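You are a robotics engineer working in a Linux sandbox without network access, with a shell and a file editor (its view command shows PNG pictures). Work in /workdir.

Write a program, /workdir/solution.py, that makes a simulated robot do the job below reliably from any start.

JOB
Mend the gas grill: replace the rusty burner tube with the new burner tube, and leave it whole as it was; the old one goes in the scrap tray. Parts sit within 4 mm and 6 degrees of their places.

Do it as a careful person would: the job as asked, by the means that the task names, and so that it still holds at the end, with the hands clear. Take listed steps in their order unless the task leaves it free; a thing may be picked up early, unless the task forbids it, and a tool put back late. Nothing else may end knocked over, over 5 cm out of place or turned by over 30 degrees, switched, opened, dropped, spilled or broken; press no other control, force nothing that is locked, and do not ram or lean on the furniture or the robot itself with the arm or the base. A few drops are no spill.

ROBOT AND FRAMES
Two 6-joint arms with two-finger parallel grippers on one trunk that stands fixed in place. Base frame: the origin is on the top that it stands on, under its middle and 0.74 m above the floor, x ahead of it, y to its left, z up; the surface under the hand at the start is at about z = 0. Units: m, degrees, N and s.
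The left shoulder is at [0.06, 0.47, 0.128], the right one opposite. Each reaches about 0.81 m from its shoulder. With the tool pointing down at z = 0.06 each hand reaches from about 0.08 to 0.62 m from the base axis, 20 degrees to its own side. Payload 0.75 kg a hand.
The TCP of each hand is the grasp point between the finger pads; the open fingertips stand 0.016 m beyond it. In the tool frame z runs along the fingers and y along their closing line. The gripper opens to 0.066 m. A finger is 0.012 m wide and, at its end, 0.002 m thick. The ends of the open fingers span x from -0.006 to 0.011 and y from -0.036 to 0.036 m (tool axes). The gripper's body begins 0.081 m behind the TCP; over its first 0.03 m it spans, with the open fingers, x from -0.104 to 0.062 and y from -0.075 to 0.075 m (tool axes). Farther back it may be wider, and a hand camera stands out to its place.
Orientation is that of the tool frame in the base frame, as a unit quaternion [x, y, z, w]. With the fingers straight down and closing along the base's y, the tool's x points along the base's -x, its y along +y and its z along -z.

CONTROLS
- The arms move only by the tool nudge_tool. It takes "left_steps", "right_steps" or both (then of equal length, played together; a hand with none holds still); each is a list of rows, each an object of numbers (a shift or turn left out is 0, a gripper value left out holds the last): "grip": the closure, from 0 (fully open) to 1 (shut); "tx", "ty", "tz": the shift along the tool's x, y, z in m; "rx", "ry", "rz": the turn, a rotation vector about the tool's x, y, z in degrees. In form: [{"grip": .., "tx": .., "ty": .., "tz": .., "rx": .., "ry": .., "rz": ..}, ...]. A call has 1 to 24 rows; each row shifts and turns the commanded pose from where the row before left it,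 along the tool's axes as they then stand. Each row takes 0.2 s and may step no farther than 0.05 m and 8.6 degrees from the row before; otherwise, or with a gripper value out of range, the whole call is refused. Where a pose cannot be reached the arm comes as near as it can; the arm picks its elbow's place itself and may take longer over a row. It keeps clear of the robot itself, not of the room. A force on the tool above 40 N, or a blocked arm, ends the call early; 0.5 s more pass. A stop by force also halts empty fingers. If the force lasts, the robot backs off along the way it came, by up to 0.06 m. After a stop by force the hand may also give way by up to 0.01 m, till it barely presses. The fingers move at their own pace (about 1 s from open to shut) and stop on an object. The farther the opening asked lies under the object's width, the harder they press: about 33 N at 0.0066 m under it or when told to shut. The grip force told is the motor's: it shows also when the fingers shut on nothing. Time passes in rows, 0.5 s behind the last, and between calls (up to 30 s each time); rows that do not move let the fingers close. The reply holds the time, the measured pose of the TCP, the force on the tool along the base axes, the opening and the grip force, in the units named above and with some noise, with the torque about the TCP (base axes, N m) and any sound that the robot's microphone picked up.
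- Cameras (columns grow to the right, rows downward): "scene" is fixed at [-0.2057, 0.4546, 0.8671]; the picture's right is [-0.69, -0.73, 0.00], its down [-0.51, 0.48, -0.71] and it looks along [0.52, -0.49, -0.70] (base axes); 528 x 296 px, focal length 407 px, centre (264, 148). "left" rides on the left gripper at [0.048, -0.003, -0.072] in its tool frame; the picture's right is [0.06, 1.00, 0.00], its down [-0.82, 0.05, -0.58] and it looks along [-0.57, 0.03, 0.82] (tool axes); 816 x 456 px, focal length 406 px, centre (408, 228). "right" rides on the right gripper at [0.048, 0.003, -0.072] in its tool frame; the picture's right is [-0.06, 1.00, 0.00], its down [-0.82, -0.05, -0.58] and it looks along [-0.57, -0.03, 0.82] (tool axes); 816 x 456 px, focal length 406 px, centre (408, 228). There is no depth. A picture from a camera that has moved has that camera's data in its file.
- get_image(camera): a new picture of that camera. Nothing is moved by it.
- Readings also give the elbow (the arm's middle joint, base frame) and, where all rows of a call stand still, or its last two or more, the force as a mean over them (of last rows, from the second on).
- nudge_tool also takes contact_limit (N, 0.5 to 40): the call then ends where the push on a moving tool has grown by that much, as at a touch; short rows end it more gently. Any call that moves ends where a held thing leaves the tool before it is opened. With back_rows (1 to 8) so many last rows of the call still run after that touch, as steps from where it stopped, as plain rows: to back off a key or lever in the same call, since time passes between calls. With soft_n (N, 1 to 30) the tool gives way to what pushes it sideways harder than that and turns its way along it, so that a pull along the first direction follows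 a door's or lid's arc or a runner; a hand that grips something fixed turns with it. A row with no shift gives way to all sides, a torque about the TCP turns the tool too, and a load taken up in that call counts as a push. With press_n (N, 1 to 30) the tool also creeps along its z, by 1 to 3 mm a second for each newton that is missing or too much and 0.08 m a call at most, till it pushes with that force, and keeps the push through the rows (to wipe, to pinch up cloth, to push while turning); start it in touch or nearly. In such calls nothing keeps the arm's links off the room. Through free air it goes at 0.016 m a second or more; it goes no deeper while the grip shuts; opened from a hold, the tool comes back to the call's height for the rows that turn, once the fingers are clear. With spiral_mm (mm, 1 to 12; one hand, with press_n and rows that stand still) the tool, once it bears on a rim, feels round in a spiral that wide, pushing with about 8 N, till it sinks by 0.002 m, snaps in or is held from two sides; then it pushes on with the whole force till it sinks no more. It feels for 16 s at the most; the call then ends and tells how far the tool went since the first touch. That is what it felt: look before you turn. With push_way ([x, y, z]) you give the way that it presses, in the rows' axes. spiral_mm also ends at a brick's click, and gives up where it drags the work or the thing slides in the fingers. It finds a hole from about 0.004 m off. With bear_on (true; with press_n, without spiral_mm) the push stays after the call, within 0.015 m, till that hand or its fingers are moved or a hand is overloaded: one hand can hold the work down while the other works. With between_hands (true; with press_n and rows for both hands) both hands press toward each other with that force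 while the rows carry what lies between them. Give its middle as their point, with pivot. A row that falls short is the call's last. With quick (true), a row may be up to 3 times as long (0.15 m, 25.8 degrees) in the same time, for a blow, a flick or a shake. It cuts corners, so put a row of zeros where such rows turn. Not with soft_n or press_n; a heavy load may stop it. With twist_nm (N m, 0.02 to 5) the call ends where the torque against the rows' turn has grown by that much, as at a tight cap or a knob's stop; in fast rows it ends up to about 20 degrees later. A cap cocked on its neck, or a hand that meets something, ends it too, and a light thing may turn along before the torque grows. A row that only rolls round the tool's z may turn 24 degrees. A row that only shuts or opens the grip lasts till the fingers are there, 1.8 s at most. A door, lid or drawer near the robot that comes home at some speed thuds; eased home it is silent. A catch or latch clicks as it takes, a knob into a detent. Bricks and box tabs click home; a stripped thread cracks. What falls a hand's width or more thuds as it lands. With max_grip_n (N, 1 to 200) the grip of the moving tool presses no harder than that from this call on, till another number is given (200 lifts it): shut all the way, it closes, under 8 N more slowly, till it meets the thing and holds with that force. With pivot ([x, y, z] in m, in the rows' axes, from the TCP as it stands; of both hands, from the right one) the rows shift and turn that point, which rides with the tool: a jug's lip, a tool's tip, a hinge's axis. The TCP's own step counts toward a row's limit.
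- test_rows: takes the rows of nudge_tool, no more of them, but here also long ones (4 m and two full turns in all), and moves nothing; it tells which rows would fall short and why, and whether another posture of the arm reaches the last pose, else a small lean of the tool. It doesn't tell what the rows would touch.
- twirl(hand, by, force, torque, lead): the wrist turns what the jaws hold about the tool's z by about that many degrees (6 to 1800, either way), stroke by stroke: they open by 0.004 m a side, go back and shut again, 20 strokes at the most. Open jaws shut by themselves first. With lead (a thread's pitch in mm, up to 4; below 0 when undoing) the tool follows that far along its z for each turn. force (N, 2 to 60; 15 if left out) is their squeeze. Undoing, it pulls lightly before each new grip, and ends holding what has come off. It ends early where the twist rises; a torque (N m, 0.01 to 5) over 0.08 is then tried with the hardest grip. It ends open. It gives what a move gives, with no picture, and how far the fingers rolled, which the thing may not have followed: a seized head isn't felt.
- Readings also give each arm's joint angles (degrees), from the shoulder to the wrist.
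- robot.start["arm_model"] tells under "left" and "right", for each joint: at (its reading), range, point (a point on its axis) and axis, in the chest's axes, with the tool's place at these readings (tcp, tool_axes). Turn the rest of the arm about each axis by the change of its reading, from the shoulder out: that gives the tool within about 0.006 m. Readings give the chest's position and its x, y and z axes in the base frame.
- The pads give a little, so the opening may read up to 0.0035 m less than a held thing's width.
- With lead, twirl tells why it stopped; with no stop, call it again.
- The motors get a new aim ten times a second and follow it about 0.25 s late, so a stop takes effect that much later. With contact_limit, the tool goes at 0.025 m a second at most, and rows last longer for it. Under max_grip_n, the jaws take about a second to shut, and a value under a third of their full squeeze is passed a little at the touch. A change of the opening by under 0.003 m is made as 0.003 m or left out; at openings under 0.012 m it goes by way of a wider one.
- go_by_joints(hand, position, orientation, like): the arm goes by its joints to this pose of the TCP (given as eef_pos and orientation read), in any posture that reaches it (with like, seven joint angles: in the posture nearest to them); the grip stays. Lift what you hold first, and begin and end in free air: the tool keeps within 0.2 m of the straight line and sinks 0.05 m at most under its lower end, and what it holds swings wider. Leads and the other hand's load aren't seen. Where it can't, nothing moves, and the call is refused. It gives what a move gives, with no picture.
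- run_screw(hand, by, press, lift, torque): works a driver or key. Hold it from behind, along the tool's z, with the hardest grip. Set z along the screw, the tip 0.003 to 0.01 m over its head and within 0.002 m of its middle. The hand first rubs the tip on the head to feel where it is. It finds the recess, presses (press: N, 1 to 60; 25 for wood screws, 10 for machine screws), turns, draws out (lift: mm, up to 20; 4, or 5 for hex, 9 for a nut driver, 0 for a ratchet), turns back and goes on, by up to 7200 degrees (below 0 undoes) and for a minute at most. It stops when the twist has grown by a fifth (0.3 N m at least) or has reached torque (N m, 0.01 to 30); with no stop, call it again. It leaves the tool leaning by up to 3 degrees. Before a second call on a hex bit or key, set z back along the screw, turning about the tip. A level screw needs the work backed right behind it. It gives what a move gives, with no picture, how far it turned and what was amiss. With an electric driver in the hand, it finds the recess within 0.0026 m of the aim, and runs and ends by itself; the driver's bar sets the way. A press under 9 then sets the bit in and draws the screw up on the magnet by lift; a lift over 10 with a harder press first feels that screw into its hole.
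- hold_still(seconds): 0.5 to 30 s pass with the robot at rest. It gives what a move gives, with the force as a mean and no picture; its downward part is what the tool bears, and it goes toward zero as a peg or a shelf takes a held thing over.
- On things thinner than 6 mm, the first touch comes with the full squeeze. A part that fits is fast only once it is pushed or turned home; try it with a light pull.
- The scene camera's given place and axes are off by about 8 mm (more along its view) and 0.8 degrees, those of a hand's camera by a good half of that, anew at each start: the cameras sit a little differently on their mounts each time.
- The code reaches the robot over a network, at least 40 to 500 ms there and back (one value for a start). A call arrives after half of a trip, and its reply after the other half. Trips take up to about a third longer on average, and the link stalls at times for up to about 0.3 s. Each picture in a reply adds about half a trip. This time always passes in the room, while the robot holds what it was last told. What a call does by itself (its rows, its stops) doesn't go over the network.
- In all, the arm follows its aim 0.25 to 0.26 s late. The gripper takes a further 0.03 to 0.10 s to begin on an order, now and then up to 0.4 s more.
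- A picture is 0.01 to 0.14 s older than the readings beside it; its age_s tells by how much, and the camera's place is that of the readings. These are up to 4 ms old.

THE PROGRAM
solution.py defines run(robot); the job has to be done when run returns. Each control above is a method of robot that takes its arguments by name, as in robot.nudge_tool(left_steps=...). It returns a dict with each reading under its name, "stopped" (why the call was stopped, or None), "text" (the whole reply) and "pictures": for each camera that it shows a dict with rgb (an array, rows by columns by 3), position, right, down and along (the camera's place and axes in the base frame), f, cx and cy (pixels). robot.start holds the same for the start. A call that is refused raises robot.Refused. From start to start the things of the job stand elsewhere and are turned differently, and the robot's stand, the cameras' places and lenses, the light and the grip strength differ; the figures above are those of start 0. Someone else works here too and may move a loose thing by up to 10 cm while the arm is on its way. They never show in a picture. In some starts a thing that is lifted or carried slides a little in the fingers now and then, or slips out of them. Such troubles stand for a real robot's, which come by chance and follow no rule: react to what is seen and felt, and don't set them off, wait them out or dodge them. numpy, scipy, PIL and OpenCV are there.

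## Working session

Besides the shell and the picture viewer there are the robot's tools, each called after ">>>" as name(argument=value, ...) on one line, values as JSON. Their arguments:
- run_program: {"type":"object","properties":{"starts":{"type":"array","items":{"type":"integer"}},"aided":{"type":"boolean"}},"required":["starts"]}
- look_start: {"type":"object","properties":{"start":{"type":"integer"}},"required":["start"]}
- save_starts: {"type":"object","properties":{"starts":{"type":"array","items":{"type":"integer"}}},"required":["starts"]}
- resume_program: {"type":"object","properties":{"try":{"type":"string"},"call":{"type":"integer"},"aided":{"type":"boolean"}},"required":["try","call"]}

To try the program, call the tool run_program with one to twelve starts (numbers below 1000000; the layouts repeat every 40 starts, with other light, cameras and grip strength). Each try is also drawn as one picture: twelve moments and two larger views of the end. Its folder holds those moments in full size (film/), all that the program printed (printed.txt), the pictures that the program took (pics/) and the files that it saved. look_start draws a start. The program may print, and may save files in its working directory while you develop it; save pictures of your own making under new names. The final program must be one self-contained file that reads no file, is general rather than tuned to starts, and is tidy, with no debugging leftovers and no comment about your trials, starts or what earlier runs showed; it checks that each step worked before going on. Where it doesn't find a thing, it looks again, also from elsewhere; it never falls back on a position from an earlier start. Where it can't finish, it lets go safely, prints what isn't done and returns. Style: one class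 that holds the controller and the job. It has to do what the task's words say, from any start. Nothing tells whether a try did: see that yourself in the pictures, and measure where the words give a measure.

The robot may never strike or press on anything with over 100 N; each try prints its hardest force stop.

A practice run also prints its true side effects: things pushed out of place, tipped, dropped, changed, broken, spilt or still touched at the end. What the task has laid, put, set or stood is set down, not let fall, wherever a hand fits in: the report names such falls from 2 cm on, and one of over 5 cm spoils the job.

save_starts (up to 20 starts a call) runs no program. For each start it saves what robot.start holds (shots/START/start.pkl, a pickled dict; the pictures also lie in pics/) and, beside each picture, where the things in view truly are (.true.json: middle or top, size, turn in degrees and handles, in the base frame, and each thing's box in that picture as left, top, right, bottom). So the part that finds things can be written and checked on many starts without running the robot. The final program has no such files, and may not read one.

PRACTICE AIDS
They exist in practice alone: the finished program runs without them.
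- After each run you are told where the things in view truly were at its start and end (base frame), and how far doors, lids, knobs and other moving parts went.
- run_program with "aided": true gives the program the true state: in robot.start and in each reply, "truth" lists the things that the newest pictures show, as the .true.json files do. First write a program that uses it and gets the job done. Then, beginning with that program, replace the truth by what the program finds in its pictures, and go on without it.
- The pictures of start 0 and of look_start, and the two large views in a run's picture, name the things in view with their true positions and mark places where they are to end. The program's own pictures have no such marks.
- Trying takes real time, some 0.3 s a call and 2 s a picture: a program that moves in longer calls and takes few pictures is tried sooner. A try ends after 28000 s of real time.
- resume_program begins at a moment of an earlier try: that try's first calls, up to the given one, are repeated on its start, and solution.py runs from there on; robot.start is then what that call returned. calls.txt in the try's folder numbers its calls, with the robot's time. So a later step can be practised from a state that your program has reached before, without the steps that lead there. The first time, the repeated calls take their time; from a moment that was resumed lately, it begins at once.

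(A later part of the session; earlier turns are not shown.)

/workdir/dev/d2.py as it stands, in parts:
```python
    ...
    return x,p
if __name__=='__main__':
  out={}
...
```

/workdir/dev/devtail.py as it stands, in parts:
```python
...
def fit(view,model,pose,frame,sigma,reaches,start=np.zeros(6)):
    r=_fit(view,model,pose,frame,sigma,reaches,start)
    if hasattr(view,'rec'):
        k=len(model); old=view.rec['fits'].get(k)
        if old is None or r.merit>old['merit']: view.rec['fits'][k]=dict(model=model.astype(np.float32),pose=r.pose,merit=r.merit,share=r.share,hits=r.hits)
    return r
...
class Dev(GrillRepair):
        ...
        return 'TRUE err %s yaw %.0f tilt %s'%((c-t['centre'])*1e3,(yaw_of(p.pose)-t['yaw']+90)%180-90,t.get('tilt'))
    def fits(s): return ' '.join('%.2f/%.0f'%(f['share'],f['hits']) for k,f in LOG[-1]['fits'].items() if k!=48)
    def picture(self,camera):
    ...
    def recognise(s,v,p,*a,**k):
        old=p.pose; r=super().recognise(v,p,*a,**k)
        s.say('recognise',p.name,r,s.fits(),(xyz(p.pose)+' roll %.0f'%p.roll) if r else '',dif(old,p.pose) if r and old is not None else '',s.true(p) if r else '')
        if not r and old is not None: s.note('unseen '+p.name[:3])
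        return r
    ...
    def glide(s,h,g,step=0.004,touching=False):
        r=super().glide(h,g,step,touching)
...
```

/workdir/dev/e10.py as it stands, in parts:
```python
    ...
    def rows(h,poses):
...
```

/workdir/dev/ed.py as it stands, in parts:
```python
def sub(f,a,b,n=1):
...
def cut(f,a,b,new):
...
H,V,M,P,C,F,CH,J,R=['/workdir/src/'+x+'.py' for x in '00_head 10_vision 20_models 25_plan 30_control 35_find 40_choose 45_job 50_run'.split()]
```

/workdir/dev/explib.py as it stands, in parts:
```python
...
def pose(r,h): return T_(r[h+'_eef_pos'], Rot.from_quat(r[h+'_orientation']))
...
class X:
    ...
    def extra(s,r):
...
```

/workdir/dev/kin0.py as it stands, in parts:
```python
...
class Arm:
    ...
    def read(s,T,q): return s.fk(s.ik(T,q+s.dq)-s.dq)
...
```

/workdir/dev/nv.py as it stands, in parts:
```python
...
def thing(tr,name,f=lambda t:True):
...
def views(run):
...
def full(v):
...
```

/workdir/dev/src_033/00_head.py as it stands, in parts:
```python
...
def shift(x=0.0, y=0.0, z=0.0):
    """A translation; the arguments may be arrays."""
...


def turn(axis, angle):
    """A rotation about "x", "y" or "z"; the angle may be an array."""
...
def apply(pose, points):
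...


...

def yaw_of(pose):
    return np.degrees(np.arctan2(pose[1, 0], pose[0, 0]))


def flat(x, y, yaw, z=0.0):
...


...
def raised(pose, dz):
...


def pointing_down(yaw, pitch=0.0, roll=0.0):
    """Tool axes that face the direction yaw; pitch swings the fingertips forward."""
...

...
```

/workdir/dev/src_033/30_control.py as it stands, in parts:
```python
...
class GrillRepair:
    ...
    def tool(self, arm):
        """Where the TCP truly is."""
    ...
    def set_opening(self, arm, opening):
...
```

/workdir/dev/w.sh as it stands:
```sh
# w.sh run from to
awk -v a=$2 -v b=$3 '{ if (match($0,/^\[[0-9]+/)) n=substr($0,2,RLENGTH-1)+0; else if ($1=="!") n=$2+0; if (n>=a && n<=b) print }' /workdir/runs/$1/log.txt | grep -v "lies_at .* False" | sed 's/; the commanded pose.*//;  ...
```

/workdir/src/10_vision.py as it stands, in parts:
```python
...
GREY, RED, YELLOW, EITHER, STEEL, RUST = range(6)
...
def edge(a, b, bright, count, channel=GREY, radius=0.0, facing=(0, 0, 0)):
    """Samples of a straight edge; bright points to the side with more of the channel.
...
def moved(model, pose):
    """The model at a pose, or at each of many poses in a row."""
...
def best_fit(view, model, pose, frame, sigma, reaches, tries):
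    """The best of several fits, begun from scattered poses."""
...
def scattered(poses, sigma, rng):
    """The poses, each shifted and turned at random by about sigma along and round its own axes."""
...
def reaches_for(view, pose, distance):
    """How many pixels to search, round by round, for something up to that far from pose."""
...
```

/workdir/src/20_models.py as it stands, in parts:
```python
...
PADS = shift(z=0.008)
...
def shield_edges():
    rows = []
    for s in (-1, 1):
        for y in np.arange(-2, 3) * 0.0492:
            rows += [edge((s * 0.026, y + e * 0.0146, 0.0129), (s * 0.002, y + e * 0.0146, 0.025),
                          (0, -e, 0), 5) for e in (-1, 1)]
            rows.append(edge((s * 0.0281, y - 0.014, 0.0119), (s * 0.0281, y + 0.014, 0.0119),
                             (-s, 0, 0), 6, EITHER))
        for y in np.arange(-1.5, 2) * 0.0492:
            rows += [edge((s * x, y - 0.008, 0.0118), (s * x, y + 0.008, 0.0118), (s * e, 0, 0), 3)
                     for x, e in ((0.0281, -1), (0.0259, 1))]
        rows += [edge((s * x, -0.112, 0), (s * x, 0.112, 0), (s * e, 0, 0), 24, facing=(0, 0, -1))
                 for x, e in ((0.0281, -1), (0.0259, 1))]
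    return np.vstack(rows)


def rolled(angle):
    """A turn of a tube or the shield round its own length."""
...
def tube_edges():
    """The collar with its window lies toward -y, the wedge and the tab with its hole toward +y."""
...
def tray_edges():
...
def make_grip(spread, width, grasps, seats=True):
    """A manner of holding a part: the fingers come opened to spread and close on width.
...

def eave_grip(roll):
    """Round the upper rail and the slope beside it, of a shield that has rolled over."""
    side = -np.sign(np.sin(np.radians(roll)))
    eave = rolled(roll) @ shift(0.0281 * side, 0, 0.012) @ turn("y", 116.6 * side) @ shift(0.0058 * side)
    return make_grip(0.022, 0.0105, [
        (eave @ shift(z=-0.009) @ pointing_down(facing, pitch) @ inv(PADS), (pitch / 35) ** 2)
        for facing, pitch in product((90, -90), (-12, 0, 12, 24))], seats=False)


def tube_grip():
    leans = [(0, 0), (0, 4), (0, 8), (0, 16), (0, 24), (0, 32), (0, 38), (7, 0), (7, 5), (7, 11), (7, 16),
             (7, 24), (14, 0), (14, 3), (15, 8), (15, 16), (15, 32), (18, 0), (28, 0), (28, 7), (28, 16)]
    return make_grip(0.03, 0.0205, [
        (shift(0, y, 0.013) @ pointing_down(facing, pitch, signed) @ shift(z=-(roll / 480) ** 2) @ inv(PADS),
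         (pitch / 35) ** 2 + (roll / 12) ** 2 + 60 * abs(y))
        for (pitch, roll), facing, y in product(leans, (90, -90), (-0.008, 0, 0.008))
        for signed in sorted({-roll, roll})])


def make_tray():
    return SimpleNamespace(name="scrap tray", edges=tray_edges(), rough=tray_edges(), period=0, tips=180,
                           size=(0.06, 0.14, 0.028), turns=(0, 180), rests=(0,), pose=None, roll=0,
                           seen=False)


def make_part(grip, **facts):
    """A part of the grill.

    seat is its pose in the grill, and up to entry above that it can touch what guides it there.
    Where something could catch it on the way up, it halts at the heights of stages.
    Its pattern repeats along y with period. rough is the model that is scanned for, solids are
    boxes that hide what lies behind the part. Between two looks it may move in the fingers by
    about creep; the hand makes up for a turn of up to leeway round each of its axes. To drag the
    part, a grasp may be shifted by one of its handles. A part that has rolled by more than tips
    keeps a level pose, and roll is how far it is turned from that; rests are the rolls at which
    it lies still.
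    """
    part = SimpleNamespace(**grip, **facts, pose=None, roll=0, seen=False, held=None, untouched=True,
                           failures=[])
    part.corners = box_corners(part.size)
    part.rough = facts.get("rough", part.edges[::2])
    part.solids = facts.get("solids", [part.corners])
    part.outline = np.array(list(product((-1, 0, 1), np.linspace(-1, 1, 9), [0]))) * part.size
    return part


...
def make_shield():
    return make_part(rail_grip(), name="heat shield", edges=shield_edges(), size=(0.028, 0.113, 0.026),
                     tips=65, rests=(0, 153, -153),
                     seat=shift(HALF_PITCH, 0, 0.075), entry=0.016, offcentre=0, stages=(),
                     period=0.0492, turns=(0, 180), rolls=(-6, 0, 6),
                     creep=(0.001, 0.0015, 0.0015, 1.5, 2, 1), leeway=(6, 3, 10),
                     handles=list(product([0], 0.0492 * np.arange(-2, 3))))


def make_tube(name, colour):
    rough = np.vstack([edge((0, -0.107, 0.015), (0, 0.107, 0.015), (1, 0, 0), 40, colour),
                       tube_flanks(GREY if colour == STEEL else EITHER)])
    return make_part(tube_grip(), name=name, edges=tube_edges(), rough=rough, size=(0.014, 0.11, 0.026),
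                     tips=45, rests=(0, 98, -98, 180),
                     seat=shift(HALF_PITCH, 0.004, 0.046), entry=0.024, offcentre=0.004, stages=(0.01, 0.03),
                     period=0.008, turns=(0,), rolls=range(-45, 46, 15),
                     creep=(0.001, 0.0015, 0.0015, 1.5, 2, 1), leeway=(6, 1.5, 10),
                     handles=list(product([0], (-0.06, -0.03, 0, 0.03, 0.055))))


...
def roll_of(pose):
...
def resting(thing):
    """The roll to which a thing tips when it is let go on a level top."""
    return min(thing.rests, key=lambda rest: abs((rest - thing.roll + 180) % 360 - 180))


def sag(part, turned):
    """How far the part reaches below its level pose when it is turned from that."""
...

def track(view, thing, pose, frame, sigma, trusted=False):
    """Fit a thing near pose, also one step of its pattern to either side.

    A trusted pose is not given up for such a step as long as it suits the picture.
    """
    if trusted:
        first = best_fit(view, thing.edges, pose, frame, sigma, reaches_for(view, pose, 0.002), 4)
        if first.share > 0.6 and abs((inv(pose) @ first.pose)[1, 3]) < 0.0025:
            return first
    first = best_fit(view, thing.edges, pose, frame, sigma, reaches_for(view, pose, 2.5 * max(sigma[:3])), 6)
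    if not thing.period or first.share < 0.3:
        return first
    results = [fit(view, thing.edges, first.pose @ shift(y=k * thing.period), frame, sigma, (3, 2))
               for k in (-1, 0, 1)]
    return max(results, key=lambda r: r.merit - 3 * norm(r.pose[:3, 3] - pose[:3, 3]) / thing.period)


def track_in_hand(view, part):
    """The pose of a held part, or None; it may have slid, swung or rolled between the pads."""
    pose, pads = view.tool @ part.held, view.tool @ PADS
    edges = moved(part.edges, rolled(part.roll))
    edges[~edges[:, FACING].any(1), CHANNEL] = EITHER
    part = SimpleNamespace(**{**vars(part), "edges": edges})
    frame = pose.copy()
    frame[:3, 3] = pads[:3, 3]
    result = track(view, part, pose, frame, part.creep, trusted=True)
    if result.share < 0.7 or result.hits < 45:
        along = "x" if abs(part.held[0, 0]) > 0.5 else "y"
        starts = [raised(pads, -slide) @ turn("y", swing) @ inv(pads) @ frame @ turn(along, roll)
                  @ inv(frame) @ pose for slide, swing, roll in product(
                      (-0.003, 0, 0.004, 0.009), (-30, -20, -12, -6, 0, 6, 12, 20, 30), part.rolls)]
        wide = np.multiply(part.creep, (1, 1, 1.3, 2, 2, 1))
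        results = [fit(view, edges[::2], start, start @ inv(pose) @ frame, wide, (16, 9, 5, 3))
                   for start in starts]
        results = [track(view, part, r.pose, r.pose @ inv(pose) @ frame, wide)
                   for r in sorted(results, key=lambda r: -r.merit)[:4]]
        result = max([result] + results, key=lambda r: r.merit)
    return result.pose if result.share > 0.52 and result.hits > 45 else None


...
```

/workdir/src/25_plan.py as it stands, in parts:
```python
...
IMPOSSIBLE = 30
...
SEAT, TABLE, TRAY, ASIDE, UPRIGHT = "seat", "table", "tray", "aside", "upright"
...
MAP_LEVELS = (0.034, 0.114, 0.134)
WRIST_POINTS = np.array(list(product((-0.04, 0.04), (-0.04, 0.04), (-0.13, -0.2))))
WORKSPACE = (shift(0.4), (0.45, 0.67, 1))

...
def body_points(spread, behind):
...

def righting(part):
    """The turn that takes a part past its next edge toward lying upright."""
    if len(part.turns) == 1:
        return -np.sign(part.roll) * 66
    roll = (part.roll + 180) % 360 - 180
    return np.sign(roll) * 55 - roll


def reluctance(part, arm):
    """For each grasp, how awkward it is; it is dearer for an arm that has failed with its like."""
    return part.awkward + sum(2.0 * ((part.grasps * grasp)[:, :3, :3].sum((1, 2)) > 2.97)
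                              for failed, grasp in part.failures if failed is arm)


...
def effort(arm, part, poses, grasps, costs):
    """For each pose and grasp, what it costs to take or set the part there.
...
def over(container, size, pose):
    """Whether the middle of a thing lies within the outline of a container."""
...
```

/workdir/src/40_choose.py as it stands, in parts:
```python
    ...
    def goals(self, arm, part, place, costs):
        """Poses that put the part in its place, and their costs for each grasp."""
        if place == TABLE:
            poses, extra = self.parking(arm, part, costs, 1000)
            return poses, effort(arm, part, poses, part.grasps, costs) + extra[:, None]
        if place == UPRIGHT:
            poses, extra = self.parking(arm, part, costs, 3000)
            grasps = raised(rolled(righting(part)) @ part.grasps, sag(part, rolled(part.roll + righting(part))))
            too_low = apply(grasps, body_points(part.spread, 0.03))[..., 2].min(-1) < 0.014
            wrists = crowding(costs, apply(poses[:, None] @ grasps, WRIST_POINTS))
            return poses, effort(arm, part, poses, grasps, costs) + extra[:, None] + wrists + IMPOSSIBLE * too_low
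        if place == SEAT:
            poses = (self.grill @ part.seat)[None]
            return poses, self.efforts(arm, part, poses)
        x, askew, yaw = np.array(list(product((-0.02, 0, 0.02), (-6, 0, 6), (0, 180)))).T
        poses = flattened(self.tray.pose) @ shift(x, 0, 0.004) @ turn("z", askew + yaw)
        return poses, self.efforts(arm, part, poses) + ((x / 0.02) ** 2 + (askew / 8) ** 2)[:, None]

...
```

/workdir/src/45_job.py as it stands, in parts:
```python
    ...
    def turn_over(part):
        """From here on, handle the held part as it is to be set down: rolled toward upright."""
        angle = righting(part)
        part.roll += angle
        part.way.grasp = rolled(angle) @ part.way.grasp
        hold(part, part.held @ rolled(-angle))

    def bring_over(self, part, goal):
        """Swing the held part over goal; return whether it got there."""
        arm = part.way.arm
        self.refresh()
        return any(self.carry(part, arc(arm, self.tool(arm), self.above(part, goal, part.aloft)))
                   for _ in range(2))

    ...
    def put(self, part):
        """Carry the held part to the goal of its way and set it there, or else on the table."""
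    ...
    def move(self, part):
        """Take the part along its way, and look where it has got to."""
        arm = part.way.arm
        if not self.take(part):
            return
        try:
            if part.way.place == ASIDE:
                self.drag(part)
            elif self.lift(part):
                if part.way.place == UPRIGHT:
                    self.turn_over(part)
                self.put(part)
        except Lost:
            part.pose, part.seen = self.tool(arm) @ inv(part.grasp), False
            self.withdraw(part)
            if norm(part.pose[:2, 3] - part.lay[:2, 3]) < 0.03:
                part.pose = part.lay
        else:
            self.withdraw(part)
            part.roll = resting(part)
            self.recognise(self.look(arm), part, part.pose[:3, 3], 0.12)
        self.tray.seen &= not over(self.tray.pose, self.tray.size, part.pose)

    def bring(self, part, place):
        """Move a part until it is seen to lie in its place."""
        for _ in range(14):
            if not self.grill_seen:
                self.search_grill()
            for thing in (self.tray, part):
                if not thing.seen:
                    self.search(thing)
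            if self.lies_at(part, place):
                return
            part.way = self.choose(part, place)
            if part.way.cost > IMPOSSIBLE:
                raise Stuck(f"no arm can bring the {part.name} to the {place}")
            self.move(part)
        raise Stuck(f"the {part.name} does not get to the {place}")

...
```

```bash
cd /workdir; sed -n '620,626p' runs/037_start126/calls.txt | cut -c1-150; cat > solution.py <<'E'
def run(robot):
    def show(tag):
        r=robot.get_image(camera="right")
        print(tag,[(t['centre'],t['tilt'],t.get('foot_top_z')) for t in r['truth'] if t['name']=='heat shield' and 'centre' in t])
    show('closed'); print(robot.start['right_opening'],robot.start['right_orientation'])
    import numpy as np
    from scipy.spatial.transform import Rotation as R
    up=R.from_quat(robot.start['right_orientation']).inv().apply([0,0,0.01])
    r=robot.nudge_tool(right_steps=[dict(tx=float(up[0]),ty=float(up[1]),tz=float(up[2]))]*6); print(r['right_opening'],r['stopped'])
    show('lifted')
    robot.get_image(camera="scene")
E
```

```text
620 1480.6 s hold_still
621 1482.0 s nudge_tool
622 1484.5 s nudge_tool
623 1485.9 s nudge_tool
624 1487.1 s nudge_tool
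625 1488.3 s nudge_tool
626 1489.3 s nudge_tool
```

>>> resume_program(try="037_start126", call=624, aided=true)

```text
start 126: the program ran to its end; ended at 1490 s after 4 calls; force stops 0; side effects: gg tent r is still touched; picture: runs/038_start126/film.png
truly, at the start (base frame, m): gas grill middle [0.274, 0.021, 0.064], turned -115.0 degrees; burner tube middle [0.329, 0.088, 0.058], turned -115.0 degrees; heat shield middle [0.325, 0.09, 0.088], turned -115.0 degrees; grill grate middle [0.325, 0.09, 0.116], turned -115.0 degrees; burner tube middle [0.41, -0.292, 0.013], turned 88.0 degrees; heat shield middle [0.255, -0.063, 0.088], turned -115.0 degrees; grill grate middle [0.255, -0.063, 0.116], turned -115.0 degrees; rusty burner tube middle [0.259, -0.064, 0.058], turned -115.0 degrees; scrap tray top [0.35, -0.385, 0.004], turned -90.0 degrees; scrap tray middle [0.35, -0.385, 0.014], turned -90.0 degrees
truly, at the end (base frame, m): gas grill middle [0.274, 0.021, 0.064], turned -115.0 degrees; burner tube middle [0.329, 0.088, 0.058], turned -115.0 degrees; heat shield middle [0.325, 0.09, 0.088], turned -115.0 degrees; grill grate middle [0.326, 0.089, 0.116], turned -114.0 degrees; burner tube middle [0.259, -0.065, 0.058], turned -115.0 degrees; heat shield middle [0.331, -0.225, 0.063], turned 65.0 degrees; grill grate middle [0.413, 0.319, 0.009], turned -27.0 degrees; rusty burner tube middle [0.351, -0.382, 0.017], turned 91.0 degrees; scrap tray top [0.35, -0.385, 0.004], turned -90.0 degrees; scrap tray middle [0.35, -0.385, 0.014], turned -90.0 degrees; leaflet middle [0.684, -0.431, 0.133], turned -90.0 degrees
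closed [([0.325, 0.09, 0.088], 0, [0.075, 0.101]), ([0.334, -0.221, 0.019], 176, [0.003, 0.035])]
0.0061 [0.187, 0.931, 0.307, 0.06]
0.0059 None
lifted [([0.325, 0.09, 0.088], 0, [0.075, 0.101]), ([0.331, -0.225, 0.063], 171, [0.036, 0.09])]
```

```bash
cd /workdir/dev; python sv.py 2 1 037_start134:106,107,108,114 037_start126:135,136
```

```text
(no output)
```

View /workdir/dev/a.png

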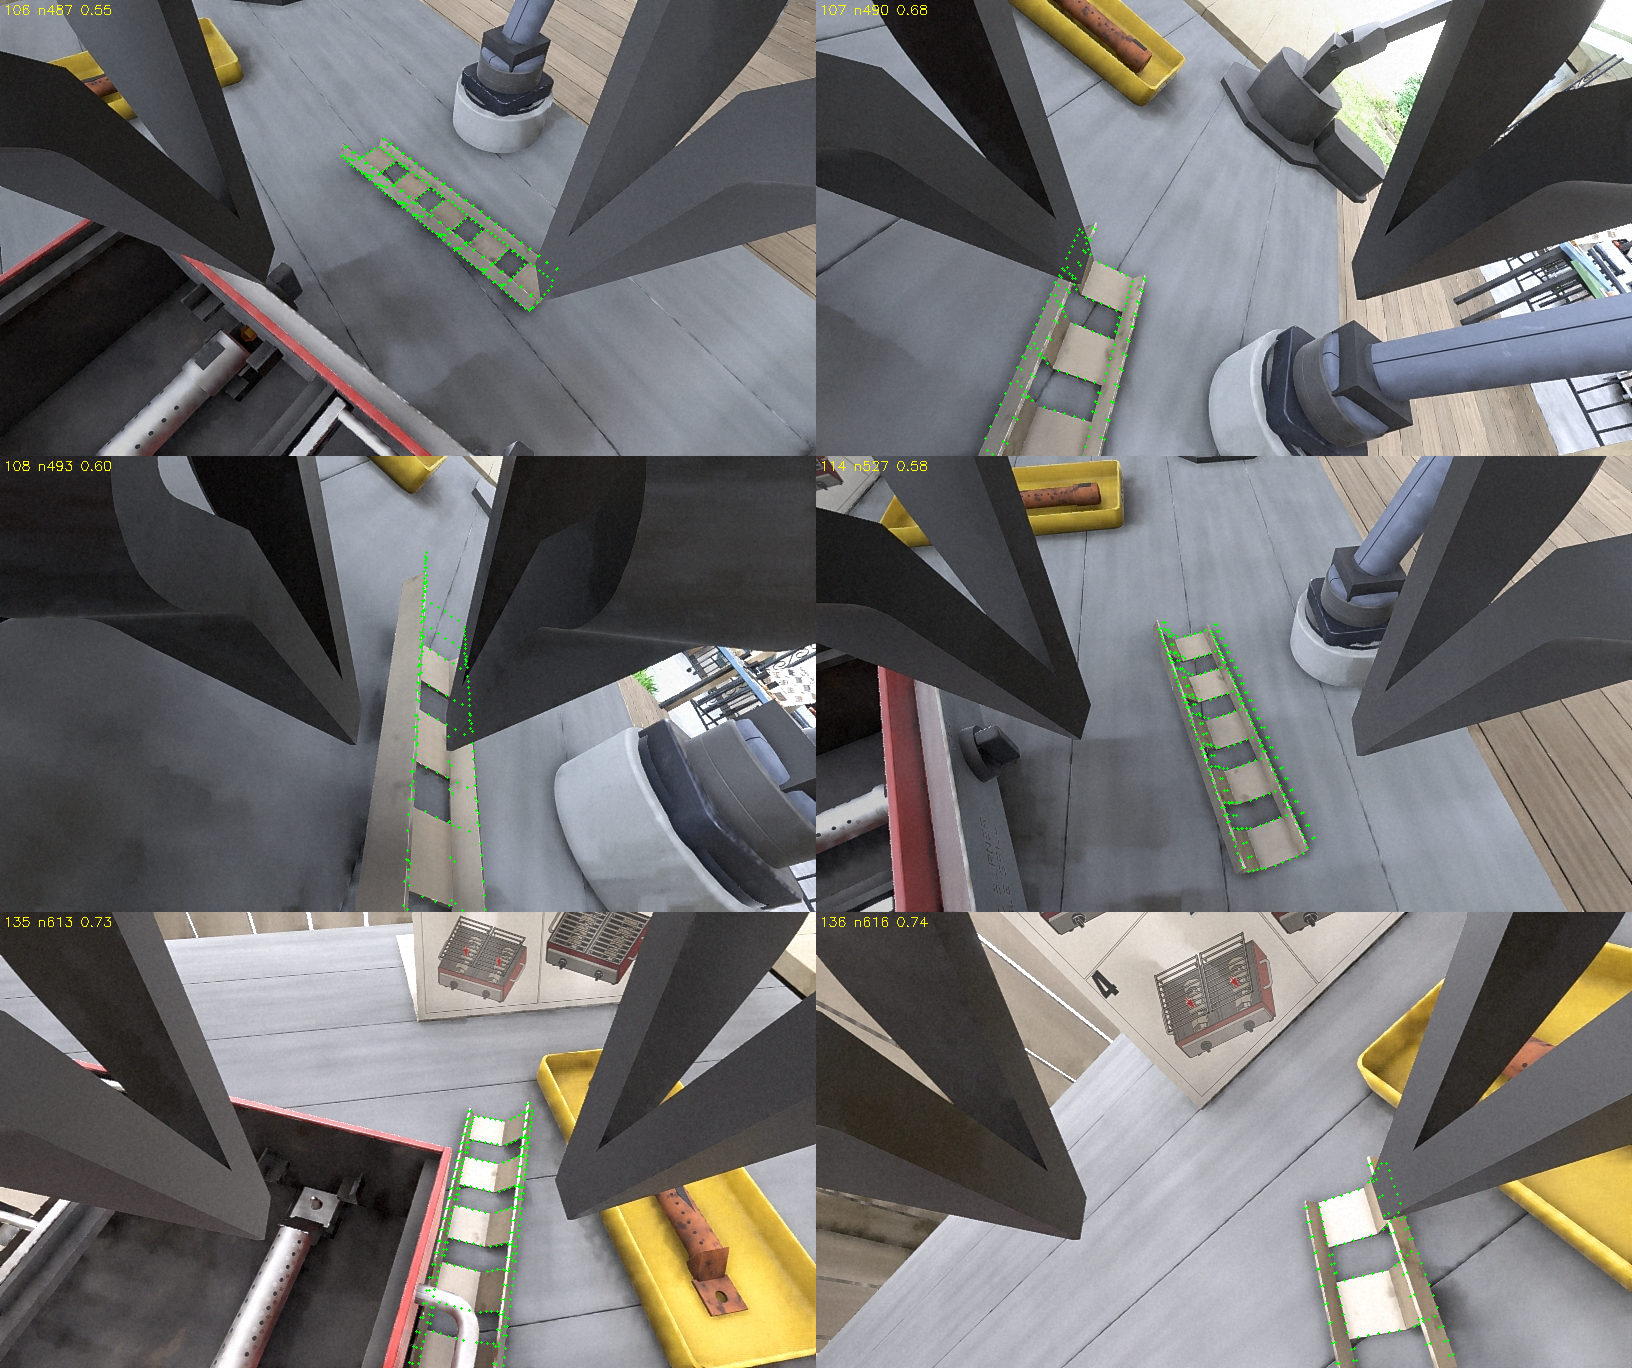

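```bash
cd /workdir/dev; cat > o1.py <<'E'
from nv import *
def true_poses(t,like):
    """overturned shield resting on the table, from the truth"""
    out=[]
    for yaw,roll in product((0,180),(153.4,)):
        T=flat(*t['centre'][:2],t['yaw']+yaw)@rolled(roll); c=(T@[0,0,0.013,1])[:3]; out.append(shift(*(np.array(t['centre'])-c))@T)
    return out
C=[]
for run,rng_ in (('037_start134',range(102,150)),('037_start126',range(133,146)),('036_start122',range(36,39)),('036_start140',range(37,40))):
    V=views(run)
    for i in rng_:
        ts=[t for t in V[i].truth or [] if t['name']=='heat shield' and 'centre' in t and abs(t['tilt']-153)<2 and t['centre'][2]<0.02]
        if ts: C.append((run[-3:]+':%d'%i,full(V[i]),ts[0]))
def test(edges):
    p=make_shield(); p.edges=edges; rng=np.random.default_rng(0); rows=[]
    for name,v,t in C:
        sg=(0.003,0.003,0.003,1.5,2,1.5)
        best=max((best_fit(v,edges,T,T,sg,reaches_for(v,T,0.004),4) for T in true_poses(t,None)),key=lambda r:r.merit)
        if best.hits<30: continue
        T=best.pose; e0=1e3*((T@[0,0,0.013,1])[:3]-t['centre'])
        rs=[track(v,p,S,S,sg) for S in scattered(T[None].repeat(5,0),(0.003,0.003,0.002,0.5,1,0.7),rng)]
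        es=[norm(((r.pose-T)@[0,0,0.013,1])[:3])*1e3 for r in rs]
        rows.append((best.share,max(es))); print(name,'h%.2f'%v.pose[2,3],'%.2f/%.0f'%(best.share,best.hits),e0.round(),'roll %.0f'%roll_of(T),np.round(es),flush=True)
    print(np.mean(rows,0))
if __name__=='__main__': test(shield_edges())
E
time python o1.py
```

```text
134:103 h0.21 0.61/33 [-0. -3.  0.] roll 154 [3. 3. 4. 2. 3.]
134:104 h0.31 0.72/218 [-2. -1.  1.] roll 153 [0. 0. 0. 0. 0.]
134:105 h0.31 0.70/158 [-3. -1.  1.] roll 154 [1. 1. 1. 1. 1.]
134:106 h0.31 0.55/160 [-3. -2.  1.] roll 154 [1. 1. 2. 0. 4.]
134:107 h0.23 0.69/93 [-1. -3. -0.] roll 153 [2. 0. 2. 0. 1.]
134:108 h0.11 0.49/64 [-1. -3.  0.] roll 154 [ 1. 12.  1.  1. 12.]
134:109 h0.37 0.53/30 [-2. -1.  1.] roll 154 [3. 2. 3. 2. 3.]
134:110 h0.23 0.66/110 [-1. -2.  1.] roll 153 [0. 0. 0. 0. 1.]
134:111 h0.13 0.51/90 [-1. -2.  1.] roll 154 [1. 0. 1. 0. 0.]
134:112 h0.37 0.51/32 [-2. -2.  1.] roll 154 [4. 2. 2. 3. 2.]
134:113 h0.21 0.67/85 [-1. -3. -1.] roll 154 [2. 2. 3. 1. 3.]
134:114 h0.31 0.73/221 [-3. -2.  1.] roll 153 [0. 0. 0. 0. 0.]
134:115 h0.23 0.70/88 [-2. -2.  1.] roll 153 [0. 0. 1. 0. 0.]
134:116 h0.12 0.55/82 [-2. -2.  1.] roll 154 [1. 1. 0. 0. 0.]
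134:117 h0.24 0.63/132 [-1. -3.  2.] roll 153 [0. 0. 0. 0. 0.]
134:118 h0.12 0.52/84 [-0. -3.  1.] roll 154 [1. 1. 1. 0. 1.]
134:119 h0.23 0.66/94 [-3. -2. -0.] roll 154 [1. 2. 2. 1. 2.]
134:120 h0.11 0.56/87 [-2. -2.  2.] roll 155 [1. 0. 0. 0. 1.]
134:121 h0.23 0.61/109 [-1. -3.  0.] roll 153 [1. 1. 1. 1. 2.]
134:122 h0.12 0.51/77 [-1. -4.  1.] roll 154 [1. 1. 1. 1. 1.]
134:123 h0.21 0.58/76 [-5.  1.  1.] roll 154 [0. 1. 1. 3. 1.]
134:124 h0.30 0.65/196 [-2. -3.  1.] roll 153 [1. 2. 1. 1. 2.]
134:125 h0.22 0.61/86 [-4.  0.  1.] roll 154 [2. 1. 1. 1. 2.]
134:126 h0.11 0.46/58 [-4. -0.  3.] roll 155 [0. 1. 0. 0. 1.]
134:127 h0.23 0.48/77 [-4. -3. -0.] roll 155 [2. 2. 3. 3. 3.]
134:128 h0.31 0.66/199 [-2. -3.  0.] roll 154 [2. 1. 2. 1. 1.]
134:129 h0.21 0.55/62 [-3. -0. -1.] roll 154 [2. 2. 1. 1. 1.]
134:130 h0.09 0.50/60 [-1. -2.  2.] roll 154 [1. 2. 3. 3. 2.]
134:131 h0.21 0.68/86 [-0. -4. -1.] roll 154 [1. 4. 2. 1. 3.]
134:132 h0.09 0.48/56 [ 1. -3.  1.] roll 154 [1. 1. 1. 1. 1.]
134:133 h0.22 0.51/55 [-4.  1.  0.] roll 154 [3. 2. 1. 1. 1.]
134:134 h0.31 0.56/168 [-2. -3.  1.] roll 154 [2. 1. 1. 1. 0.]
134:135 h0.31 0.56/168 [-2. -3.  1.] roll 154 [0. 0. 0. 1. 0.]
134:136 h0.31 0.55/163 [-2. -3.  1.] roll 154 [0. 0. 0. 0. 0.]
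134:142 h0.31 0.65/69 [-2. -3.  0.] roll 154 [0. 2. 1. 0. 4.]
134:143 h0.24 0.61/128 [-0. -3.  2.] roll 153 [0. 1. 0. 0. 0.]
134:144 h0.13 0.44/76 [-0. -3.  1.] roll 154 [2. 3. 3. 3. 3.]
134:145 h0.32 0.56/169 [-2. -3.  1.] roll 154 [2. 0. 1. 1. 1.]
134:146 h0.24 0.62/82 [-3.  0.  2.] roll 154 [1. 0. 1. 0. 2.]
134:147 h0.12 0.52/76 [-3.  0.  3.] roll 155 [1. 1. 0. 1. 0.]
134:149 h0.31 0.54/162 [-2. -4.  1.] roll 154 [1. 0. 1. 1. 1.]
126:133 h0.31 0.70/188 [ 3. -1.  1.] roll 153 [0. 0. 0. 0. 0.]
126:134 h0.31 0.70/112 [3. 0. 1.] roll 153 [2. 1. 0. 0. 0.]
126:135 h0.31 0.72/208 [ 4. -0.  1.] roll 153 [1. 1. 0. 0. 0.]
126:136 h0.23 0.75/78 [5. 0. 1.] roll 153 [1. 1. 0. 1. 0.]
126:137 h0.12 0.51/52 [ 6. -1.  1.] roll 154 [ 2.  0.  1.  3. 11.]
126:138 h0.23 0.74/82 [6. 0. 1.] roll 154 [0. 0. 0. 1. 1.]
126:139 h0.11 0.41/40 [1. 2. 0.] roll 155 [10.  6.  6.  6. 13.]
126:140 h0.23 0.75/81 [ 5. -0.  0.] roll 154 [1. 2. 1. 0. 1.]
126:141 h0.11 0.54/54 [ 7. -1.  1.] roll 155 [1. 1. 0. 0. 2.]
126:142 h0.23 0.76/83 [ 5. -1.  0.] roll 154 [0. 0. 1. 0. 1.]
126:143 h0.11 0.42/41 [1. 1. 0.] roll 155 [6. 6. 6. 6. 1.]
126:144 h0.23 0.75/77 [5. 0. 1.] roll 153 [1. 1. 1. 1. 2.]
126:145 h0.11 0.42/40 [ 0.  2. -0.] roll 155 [ 8.  6.  1.  7. 12.]
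122:36 h0.31 0.65/161 [1. 0. 1.] roll 153 [0. 0. 0. 0. 0.]
122:37 h0.32 0.57/166 [ 3. -0.  1.] roll 154 [1. 1. 1. 0. 0.]
122:38 h0.31 0.69/210 [ 2. -0.  0.] roll 153 [0. 0. 0. 0. 0.]
[0.6  2.44]
real	0m37.829s
user	0m37.295s
sys	0m0.612s
```

```bash
cd /workdir/dev; cat > o2.py <<'E'
from o1 import *
import o1,io,contextlib
def under(mode):
    rows=[]
    for s in (-1,1):
        for y in np.arange(-2,3)*0.0492:
            rows+=[edge((s*0.02,y+e*0.0146,0.0149),(s*0.002,y+e*0.0146,0.024),(0,-e,0),5,facing=(-s*mode,0,-1) if mode else (0,0,0)) for e in (-1,1)]
        rows+=[edge((s*x,-0.112,0),(s*x,0.112,0),(s*e,0,0),24,EITHER if e>0 else GREY) for x,e in ((0.0281,-1),(0.0259,1))]
        rows.append(edge((s*0.0281,-0.112,0.0119),(s*0.0281,0.112,0.0119),(-s,0,0),24,EITHER,facing=(2*s,0,0)))
        rows.append(edge((s*0.0259,-0.112,0.011),(s*0.0259,0.112,0.011),(-s,0,0),24,EITHER,facing=(-2*s,0,0)))
    return np.vstack(rows)
for m in (0,0.8):
    f=io.StringIO()
    with contextlib.redirect_stdout(f): test(under(m))
    L=f.getvalue().split('\n'); print(m,L[-2]); print(' | '.join(l.split(' ')[0][4:]+' '+l.split(' ')[2]+' '+str(max(map(float,l.split('[')[-1][:-1].split()))) for l in L[:-2]))
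E
time python o2.py
```

```text
0 [0.67 3.01]
104 0.85/208 0.0 | 105 0.88/158 0.0 | 106 0.62/144 2.0 | 107 0.73/80 4.0 | 108 0.56/73 1.0 | 110 0.75/101 1.0 | 111 0.58/85 1.0 | 113 0.82/85 2.0 | 114 0.83/202 0.0 | 115 0.76/76 2.0 | 116 0.54/85 1.0 | 117 0.71/122 0.0 | 118 0.49/72 9.0 | 119 0.74/81 6.0 | 120 0.52/84 4.0 | 121 0.68/97 2.0 | 122 0.52/72 2.0 | 123 0.63/67 8.0 | 124 0.72/176 1.0 | 125 0.70/81 3.0 | 126 0.50/64 2.0 | 127 0.54/67 2.0 | 128 0.73/178 1.0 | 129 0.67/60 2.0 | 130 0.47/63 6.0 | 131 0.77/78 4.0 | 132 0.51/65 4.0 | 133 0.53/46 5.0 | 134 0.65/157 1.0 | 135 0.63/152 0.0 | 136 0.63/150 0.0 | 142 0.76/63 3.0 | 143 0.70/123 0.0 | 144 0.48/69 1.0 | 145 0.64/156 1.0 | 146 0.70/74 10.0 | 147 0.49/64 1.0 | 149 0.61/148 2.0 | 133 0.82/179 0.0 | 134 0.79/102 2.0 | 135 0.85/196 0.0 | 136 0.89/74 2.0 | 137 0.60/51 1.0 | 138 0.80/75 3.0 | 139 0.51/44 13.0 | 140 0.70/61 3.0 | 141 0.53/46 12.0 | 142 0.81/75 3.0 | 143 0.53/45 12.0 | 144 0.80/68 2.0 | 145 0.52/44 12.0 | 36 0.74/145 0.0 | 37 0.65/120 1.0 | 38 0.83/203 1.0
0.8 [0.77 2.65]
104 0.85/208 0.0 | 105 0.88/158 0.0 | 106 0.76/138 2.0 | 107 0.76/76 4.0 | 108 0.73/73 1.0 | 110 0.78/98 1.0 | 111 0.71/85 1.0 | 113 0.84/85 2.0 | 114 0.83/202 0.0 | 115 0.86/73 2.0 | 116 0.63/84 1.0 | 117 0.84/118 0.0 | 118 0.64/71 1.0 | 119 0.86/81 2.0 | 120 0.63/79 4.0 | 121 0.82/92 2.0 | 122 0.69/72 2.0 | 123 0.76/62 8.0 | 124 0.85/165 1.0 | 125 0.75/77 3.0 | 126 0.65/64 2.0 | 127 0.64/68 2.0 | 128 0.86/167 1.0 | 129 0.81/58 2.0 | 130 0.61/62 4.0 | 131 0.88/72 4.0 | 132 0.67/65 4.0 | 133 0.65/44 5.0 | 134 0.82/156 1.0 | 135 0.80/152 0.0 | 136 0.79/150 0.0 | 142 0.83/57 3.0 | 143 0.82/115 0.0 | 144 0.63/69 1.0 | 145 0.78/151 1.0 | 146 0.73/72 40.0 | 147 0.65/64 1.0 | 149 0.77/147 1.0 | 133 0.82/179 0.0 | 134 0.79/102 2.0 | 135 0.85/196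 0.0 | 136 0.88/71 2.0 | 137 0.79/51 1.0 | 138 0.93/69 3.0 | 139 0.71/47 2.0 | 140 0.92/65 2.0 | 141 0.70/47 7.0 | 142 0.91/67 3.0 | 143 0.70/45 2.0 | 144 0.88/63 2.0 | 145 0.67/43 2.0 | 36 0.86/136 0.0 | 37 0.65/120 1.0 | 38 0.83/203 1.0
real	1m18.920s
user	1m18.196s
sys	0m0.541s
```

```bash
cd /workdir; cat > /tmp/e.py <<'E'
exec(open('/workdir/dev/ed.py').read())
sub(H,'''def yaw_of(pose):''','''def wrapped(angle):
    return (angle + 180) % 360 - 180


def yaw_of(pose):''')
sub(M,'''        rows += [edge((s * x, -0.112, 0), (s * x, 0.112, 0), (s * e, 0, 0), 24, facing=(0, 0, -1))
                 for x, e in ((0.0281, -1), (0.0259, 1))]
    return np.vstack(rows)
''','''    return np.vstack(rows)


def shield_underside():
    rows = []
    for s in (-1, 1):
        rows += [edge((s * 0.02, y + e * 0.0146, 0.0149), (s * 0.002, y + e * 0.0146, 0.024), (0, -e, 0), 5,
                      facing=(-0.8 * s, 0, -1)) for y, e in product(np.arange(-2, 3) * 0.0492, (-1, 1))]
        rows += [edge((s * x, -0.112, z), (s * x, 0.112, z), (-s, 0, 0), 24, channel, facing=(s * side, 0, 0))
                 for x, z, channel, side in ((0.0281, 0, GREY, 0), (0.0259, 0, EITHER, 0),
                                             (0.0281, 0.0119, EITHER, 2), (0.0259, 0.011, EITHER, -2))]
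    return np.vstack(rows)
''')
cut(M,'def eave_grip','def tube_grip','''def eave_grip(roll):
    """Round the upper rail and the slope beside it, of a shield that has rolled over."""
    side = -np.sign(wrapped(roll))
    eave = rolled(roll) @ shift(0.0281 * side, 0, 0.012) @ turn("y", 140 * side) @ shift(0.004 * side)
    return make_grip(0.024, 0.006, [
        (eave @ shift(z=-0.009) @ pointing_down(facing, pitch) @ inv(PADS), (pitch / 35) ** 2)
        for facing, pitch in product((90, -90), (-8, 0, 8, 16))], seats=False)


''')
sub(M,'''    return SimpleNamespace(name="scrap tray", edges=tray_edges(), rough=tray_edges(), period=0, tips=180,
                           size=(0.06, 0.14, 0.028), turns=(0, 180), rests=(0,), pose=None, roll=0,
                           seen=False)''','''    return SimpleNamespace(name="scrap tray", edges=tray_edges(), rough=tray_edges(), period=0, tips=180,
                           size=(0.06, 0.14, 0.028), turns=(0, 180), rests=(0,), pose=None, roll=0,
                           seen=False)''')
sub(M,'''    keeps a level pose, and roll is how far it is turned from that; rests are the rolls at which
    it lies still.
''','''    keeps a level pose, and roll is how far it is turned from that; rests are the rolls at which
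    it lies still. To right it, it is turned back by righting; then for each of its nudges the
    fingers open so far and move aside so far.
''')
sub(M,'''                     tips=65, rests=(0, 153, -153),
''','''                     underside=shield_underside(), tips=65, rests=(0, 153, -153), righting=48,
                     nudges=((0.016, 0.028), (0.034, 0.062)),
''')
sub(M,'''                     tips=45, rests=(0, 98, -98, 180),
''','''                     tips=45, rests=(0, 98, -98, 180), righting=66, nudges=((0.03, 0.007),),
''')
sub(M,'abs((rest - thing.roll + 180) % 360 - 180)','abs(wrapped(rest - thing.roll))')
sub(M,'''def track(view, thing''','''def edges_of(thing, pose):
    return getattr(thing, "underside", thing.edges) if pose[2, 2] < 0 else thing.edges


def track(view, thing''')
cut(M,'''    if trusted:
        first''','''    return max(results, key=lambda r: r.merit - 3''','''    edges = edges_of(thing, pose)
    if trusted:
        first = best_fit(view, edges, pose, frame, sigma, reaches_for(view, pose, 0.002), 4)
        if first.share > 0.6 and abs((inv(pose) @ first.pose)[1, 3]) < 0.0025:
            return first
    first = best_fit(view, edges, pose, frame, sigma, reaches_for(view, pose, 2.5 * max(sigma[:3])), 6)
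    if not thing.period or first.share < 0.3:
        return first
    results = [fit(view, edges, first.pose @ shift(y=k * thing.period), frame, sigma, (3, 2))
               for k in (-1, 0, 1)]
''')
sub(M,'edges = moved(part.edges, rolled(part.roll))','edges = moved(edges_of(part, rolled(part.roll)), rolled(part.roll))')
sub(P,'WRIST_POINTS = np.array(list(product((-0.04, 0.04), (-0.04, 0.04), (-0.13, -0.2))))\n','')
cut(P,'def righting','def reluctance','''def way_back(part):
    """The sign of the turn that rolls a part toward lying upright."""
    return -np.sign(wrapped(part.roll))


''')
cut(CH,'''            grasps = raised(rolled(righting''','''        if place == SEAT:''','''            angle, aside = way_back(part) * part.righting, way_back(part) * np.sum(part.nudges, 0)[1]
            grasps = raised(rolled(angle) @ part.grasps, sag(part, rolled(part.roll + angle)))
            too_low = apply(grasps, body_points(part.spread, 0.03))[..., 2].min(-1) < 0.014
            total = np.max([effort(arm, part, poses, shift(x) @ grasps, costs) for x in (0, aside)], axis=0)
            return poses, total + extra[:, None] + IMPOSSIBLE * too_low
''')
sub(J,'''        angle = righting(part)
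        part.roll += angle
''','''        angle = way_back(part) * part.righting
        part.roll = wrapped(part.roll + angle)
''')
sub(J,'''    def bring_over(self''','''    def tip(self, part):
        """Loosen the fingers and draw them aside, so that the part rolls on toward upright."""
        arm = part.way.arm
        for opening, aside in part.nudges:
            self.set_opening(arm, opening)
            self.glide(arm, shift(*part.pose[:3, 0] * way_back(part) * aside) @ self.tool(arm))

    def bring_over(self''')
sub(J,'''                self.put(part)
        except''','''                self.put(part)
                if part.way.place == UPRIGHT:
                    self.tip(part)
        except''')
sub(J,'range(14)','range(18)')
E
python /tmp/e.py; cat dev/ed.py; grep -n "edges\[38" -B8 -A6 src/20_models.py; python - <<'E'
import sys; sys.path.insert(0,'/workdir/dev')
from nv import *
e=tube_edges(); print(len(e)); print(len(make_shield().rough), len(shield_underside()))
E
```

```text
def sub(f,a,b,n=1):
    s=open(f).read(); assert s.count(a)==n,(f,a,s.count(a)); open(f,'w').write(s.replace(a,b))
def cut(f,a,b,new):
    s=open(f).read(); i=s.index(a); j=s.index(b,i); open(f,'w').write(s[:i]+new+s[j:])
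H,V,M,P,C,F,CH,J,R=['/workdir/src/'+x+'.py' for x in '00_head 10_vision 20_models 25_plan 30_control 35_find 40_choose 45_job 50_run'.split()]
295-
296-def guess_tumbled(views, grill, part, near):
297-    """Poses, at any height and slope, at which a part that fell from near may show in all the views."""
298-    rng, middle = np.random.default_rng(0), shift(z=part.size[2] / 2)
299-    poses = scattered(shift(z=rng.uniform(0.01, 0.135, 80000)) @ flattened(near),
300-                      (0.045, 0.045, 0, 15, 24, 22), rng) @ turn("y", rng.choice(part.rests, 80000))
301-    model = part.rough
302-    if len(part.turns) == 1:
303:        model = np.vstack([model[::3], part.edges[38:][part.edges[38:, CHANNEL] == EITHER][::8]])
304-    model = moved(model[np.linspace(0, len(model) - 1, 48).astype(int)], inv(middle))
305-    poses = climb(views, model, poses, lambda p: possible(grill, part, p @ inv(middle)), rng) @ inv(middle)
306-    return [*poses, *(poses @ rolled(180) if len(part.rests) > 1 else ())]
307-
308-
309-def roll_of(pose):
432
104 292
```

```bash
cd /workdir/dev; bash w.sh 037_start124 247 297 200 | grep -v -E "settle|touch miss"; bash w.sh 037_start128 220 237 200 | grep -v -E "settle|touch miss";  bash w.sh 037_start134 296 320 200 | grep -v -E "settle|touch miss"; bash w.sh 037_start131 609 696 200 | grep -v -E "settle|touch miss"
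```

```text
[247 v52] DROP rusty tube d 0.057 [ 45.3 -34.5 109.1 3.8 2.2 -1.8]
[253 v53] recognise rusty tube False 0.54/101 
[260 v55] locate rusty tube True (0.427 -0.062 0.083 yaw -68 tilt 26.0) roll 0 TRUE err [-4.7 3.2 1.8] yaw 0 tilt 26
[260 v55] PLAN rusty tube tray -> tray right 3.2 (+94 p28 r-7 y-0) (0.349 -0.432 0.004 yaw -95 tilt 0.0)
[263 v56] recognise rusty tube True 0.84/140 (0.425 -0.062 0.084 yaw -68 tilt 26.2) roll 0 [-0.4 -2. 0.5 -0.2 -0.4 -0.2] TRUE err [-6.4 3.1 3. ] yaw 0 tilt 26
[266 v57] recognise rusty tube True 0.88/175 (0.427 -0.061 0.083 yaw -68 tilt 26.1) roll 0 [ 0.1 2.3 -0.3 0.1 0.3 0. ] TRUE err [-4.6 3.7 1.8] yaw 0 tilt 26
[271 v57] grip True 0.88/175 op 0.0207
[272 v58] in hand 0.83/144 op 0.0207 slide [ 0.1 -0.3 0.8 -0.1 -0.2 -0.1] skew 0.0 at [ 45.1 -22.9 36.6 -26. 0.5 -1.7] F [ 4.9 5.3 -0.5] TRUE err [-4.3 3.6 1.2] yaw 0 tilt 26
[278 v59] in hand 0.85/147 op 0.0207 slide [ 0. -0.3 0. -0.2 -0.2 0. ] skew 0.0 at [ 46.3 -30. 99.3 -0.2 0.1 -1.7] F [ 3.2 5.1 -0.5] TRUE err [-4.6 2.5 0.3] yaw 0 tilt 0
 ! 281 nudge_tool stopped in row 8 (right hand): the held thing left the tool
[287 v60] recognise rusty tube False 0.83/187 
[294 v62] locate rusty tube False 
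[297 v63] recognise rusty tube False 0.88/196 
[220 v48] DROP rusty tube d 0.061 [ 59.3 14.5 107.5 -0.6 15.4 1.9]
[227 v49] recognise rusty tube False 0.60/91 
[234 v51] locate rusty tube False 
[237 v52] recognise rusty tube False 0.95/167 
[296 v64] DROP new tube d 0.123 [ 23.4 -120.2 106.5 4. 6.5 -77.3]
[302 v65] recognise new tube False 0.70/95 
[309 v67] locate new tube False 
[314 v68] recognise new tube False 0.72/91 
[317 v69] recognise new tube True 0.90/256 (0.206 0.021 0.003 yaw -162 tilt 0.4) roll 98 [ 150.4 -1.1 -132. 1.5 -6.9 -15.8] TRUE err [-6.4 -5.9 1.6] yaw -4 tilt 100
[317 v69] PLAN new tube upright -> aside right 4.2 (-90 p14 r0 y55) (0.146 -0.059 0.003 yaw -162 tilt 0.4)
[320 v70] recognise new tube True 0.79/117 (0.208 0.025 0.003 yaw -162 tilt 0.4) roll 98 [-3.4 -2.4 0.7 -0. -0. 0.3] TRUE err [-3.8 -2.5 2.3] yaw -4 tilt 100
[609 v127] DROP heat shield d 0.022 [19.4 10.5 79.7 3. 6.4 3.4]
[618 v128] recognise heat shield True 0.90/161 (0.292 0.039 0.062 yaw -95 tilt 7.8) roll 0 [ -9.5 -17.2 -93.5 4.7 -7.6 -3.2] TRUE err [-1. -0.1 -0.4] yaw -0 tilt 7
[625 v130] locate heat shield True (0.292 0.039 0.062 yaw -95 tilt 8.0) roll 0 TRUE err [-0.9 0.3 -0.6] yaw -0 tilt 7
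[625 v130] PLAN heat shield seat -> seat left 0.4 (+90 p14 r0 y-1) (0.294 0.039 0.075 yaw -95 tilt 0.0)
[629 v131] recognise heat shield True 0.94/113 (0.291 0.038 0.063 yaw -95 tilt 7.2) roll 0 [ 1.2 -0.1 1.2 -0.8 0.6 -0.1] TRUE err [-1.2 -1. 0.6] yaw -0 tilt 7
[632 v132] recognise heat shield True 0.93/123 (0.291 0.037 0.063 yaw -95 tilt 7.3) roll 0 [ 0.5 -0.1 0.1 0.1 -0.1 0. ] TRUE err [-1.4 -1.4 0.7] yaw -0 tilt 7
[637 v132] grip True 0.93/123 op 0.0556
[638 v133] in hand 0.92/126 op 0.0556 slide [-0.4 0.7 0.6 0. 0.2 0.3] skew 0.0 at [ 1.4 -3. -12.3 7.4 -0.1 -0.2] F [0.3 0.3 1.8] TRUE err [-1.4 -1.3 0.3] yaw -0 tilt 7
[641 v134] in hand 0.95/93 0.97/47 op 0.0556 slide [-0. 4. 2.8 30.2 0.1 0.2] skew 24.2 at [ 1.9 0.4 73.5 30. -0.1 -0.2] F [-2.5 3.1 -3.2] TRUE err [-0.9 -0.6 0.4] yaw -0 tilt 30
[645 v135] in hand 0.93/91 op 0.0556 slide [-0. -0. -0. 0. 0. -0.] skew 24.2 at [ -0.1 5.2 118.8 24.2 -0.2 0.1] F [-1.9 4.4 -3.8] TRUE err [-0.8 -0.2 0.3] yaw 0 tilt 25
[645 v135] grill_stays True 0.93/91 0.79/55 [ 0.4 -0.5 -0.7 -0. 0.1 -0. ]
[645 v135] RETREAT heat shield 4.5 (0.345 0.425 0.000 yaw -90 tilt 0.0)
[649 v136] in hand 0.89/88 op 0.0556 slide [ 0. -0.1 -0. 0.2 -0.3 -0. ] skew 24.4 at (0.345 0.426 0.191 yaw -90 tilt 24.5) F [ 2.6 -0.4 -0.6] TRUE err [ 2.5 0.2 -1. ] yaw -0 tilt 25
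[652 v137] in hand 0.88/87 op 0.0556 slide [-0. 0. -0.1 -0. -0. -0. ] skew 24.4 at (0.348 0.424 0.060 yaw -90 tilt 23.8) F [0.2 0.3 0.3] TRUE err [ 3. -0.8 -1.6] yaw -0 tilt 24
[659 v138] recognise heat shield True 0.87/92 (0.347 0.428 -0.001 yaw -89 tilt 0.5) roll 0 [-1.4 0.2 -0.5 -0.5 -0. 0.2] TRUE err [ 2.1 -0.3 -0.7] yaw -0 tilt 0
[662 v139] search_grill 0.97/81 0.86/268 [0. 0. 0. 0. 0. 0.] [-1.6 -0.7 -0.6 -0.3 0.6 -0. ]
[662 v139] PLAN heat shield seat -> seat left 4.0 (+90 p0 r0 y-0) (0.294 0.039 0.075 yaw -95 tilt 0.0)
[665 v140] recognise heat shield True 0.90/116 (0.347 0.428 -0.001 yaw -89 tilt 0.3) roll 0 [ 0.1 0.4 -0.3 0.2 0.1 -0.1] TRUE err [ 2.5 -0.4 -0.9] yaw -0 tilt 0
[668 v141] recognise heat shield True 0.91/131 (0.348 0.427 -0.001 yaw -89 tilt 0.4) roll 0 [ 0.8 0.4 -0.3 -0.1 0.3 -0. ] TRUE err [ 2.9 -1.3 -1.3] yaw -0 tilt 0
[672 v141] grip True 0.91/131 op 0.0556
[673 v142] in hand 0.92/119 op 0.0556 slide [-0.4 0.1 0.3 0.1 -0. 0. ] skew 0.0 at (0.348 0.427 -0.002 yaw -89 tilt 0.4) F [-0.2 0.8 7.9] TRUE err [ 3. -0.6 -1.6] yaw -0 tilt 0
[677 v143] in hand 0.94/128 op 0.0556 slide [-0. -0.3 -4.5 -0.5 0. 0.2] skew 0.0 at (0.348 0.428 0.143 yaw -89 tilt 0.3) F [ 0.1 0.4 -3.9] TRUE err [ 3.2 -0.4 -0.9] yaw 0 tilt 0
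 ! 682 nudge_tool stopped in row 12 (left hand): the held thing left the tool
[688 v144] recognise heat shield False 0.48/65 
[695 v146] locate heat shield False 
```

```bash
cd /workdir/dev; python sv.py 3 0.7 n 037_start124:60,61,62 037_start128:49,50,51 037_start131:144,145,146
```

```text
(no output)
```

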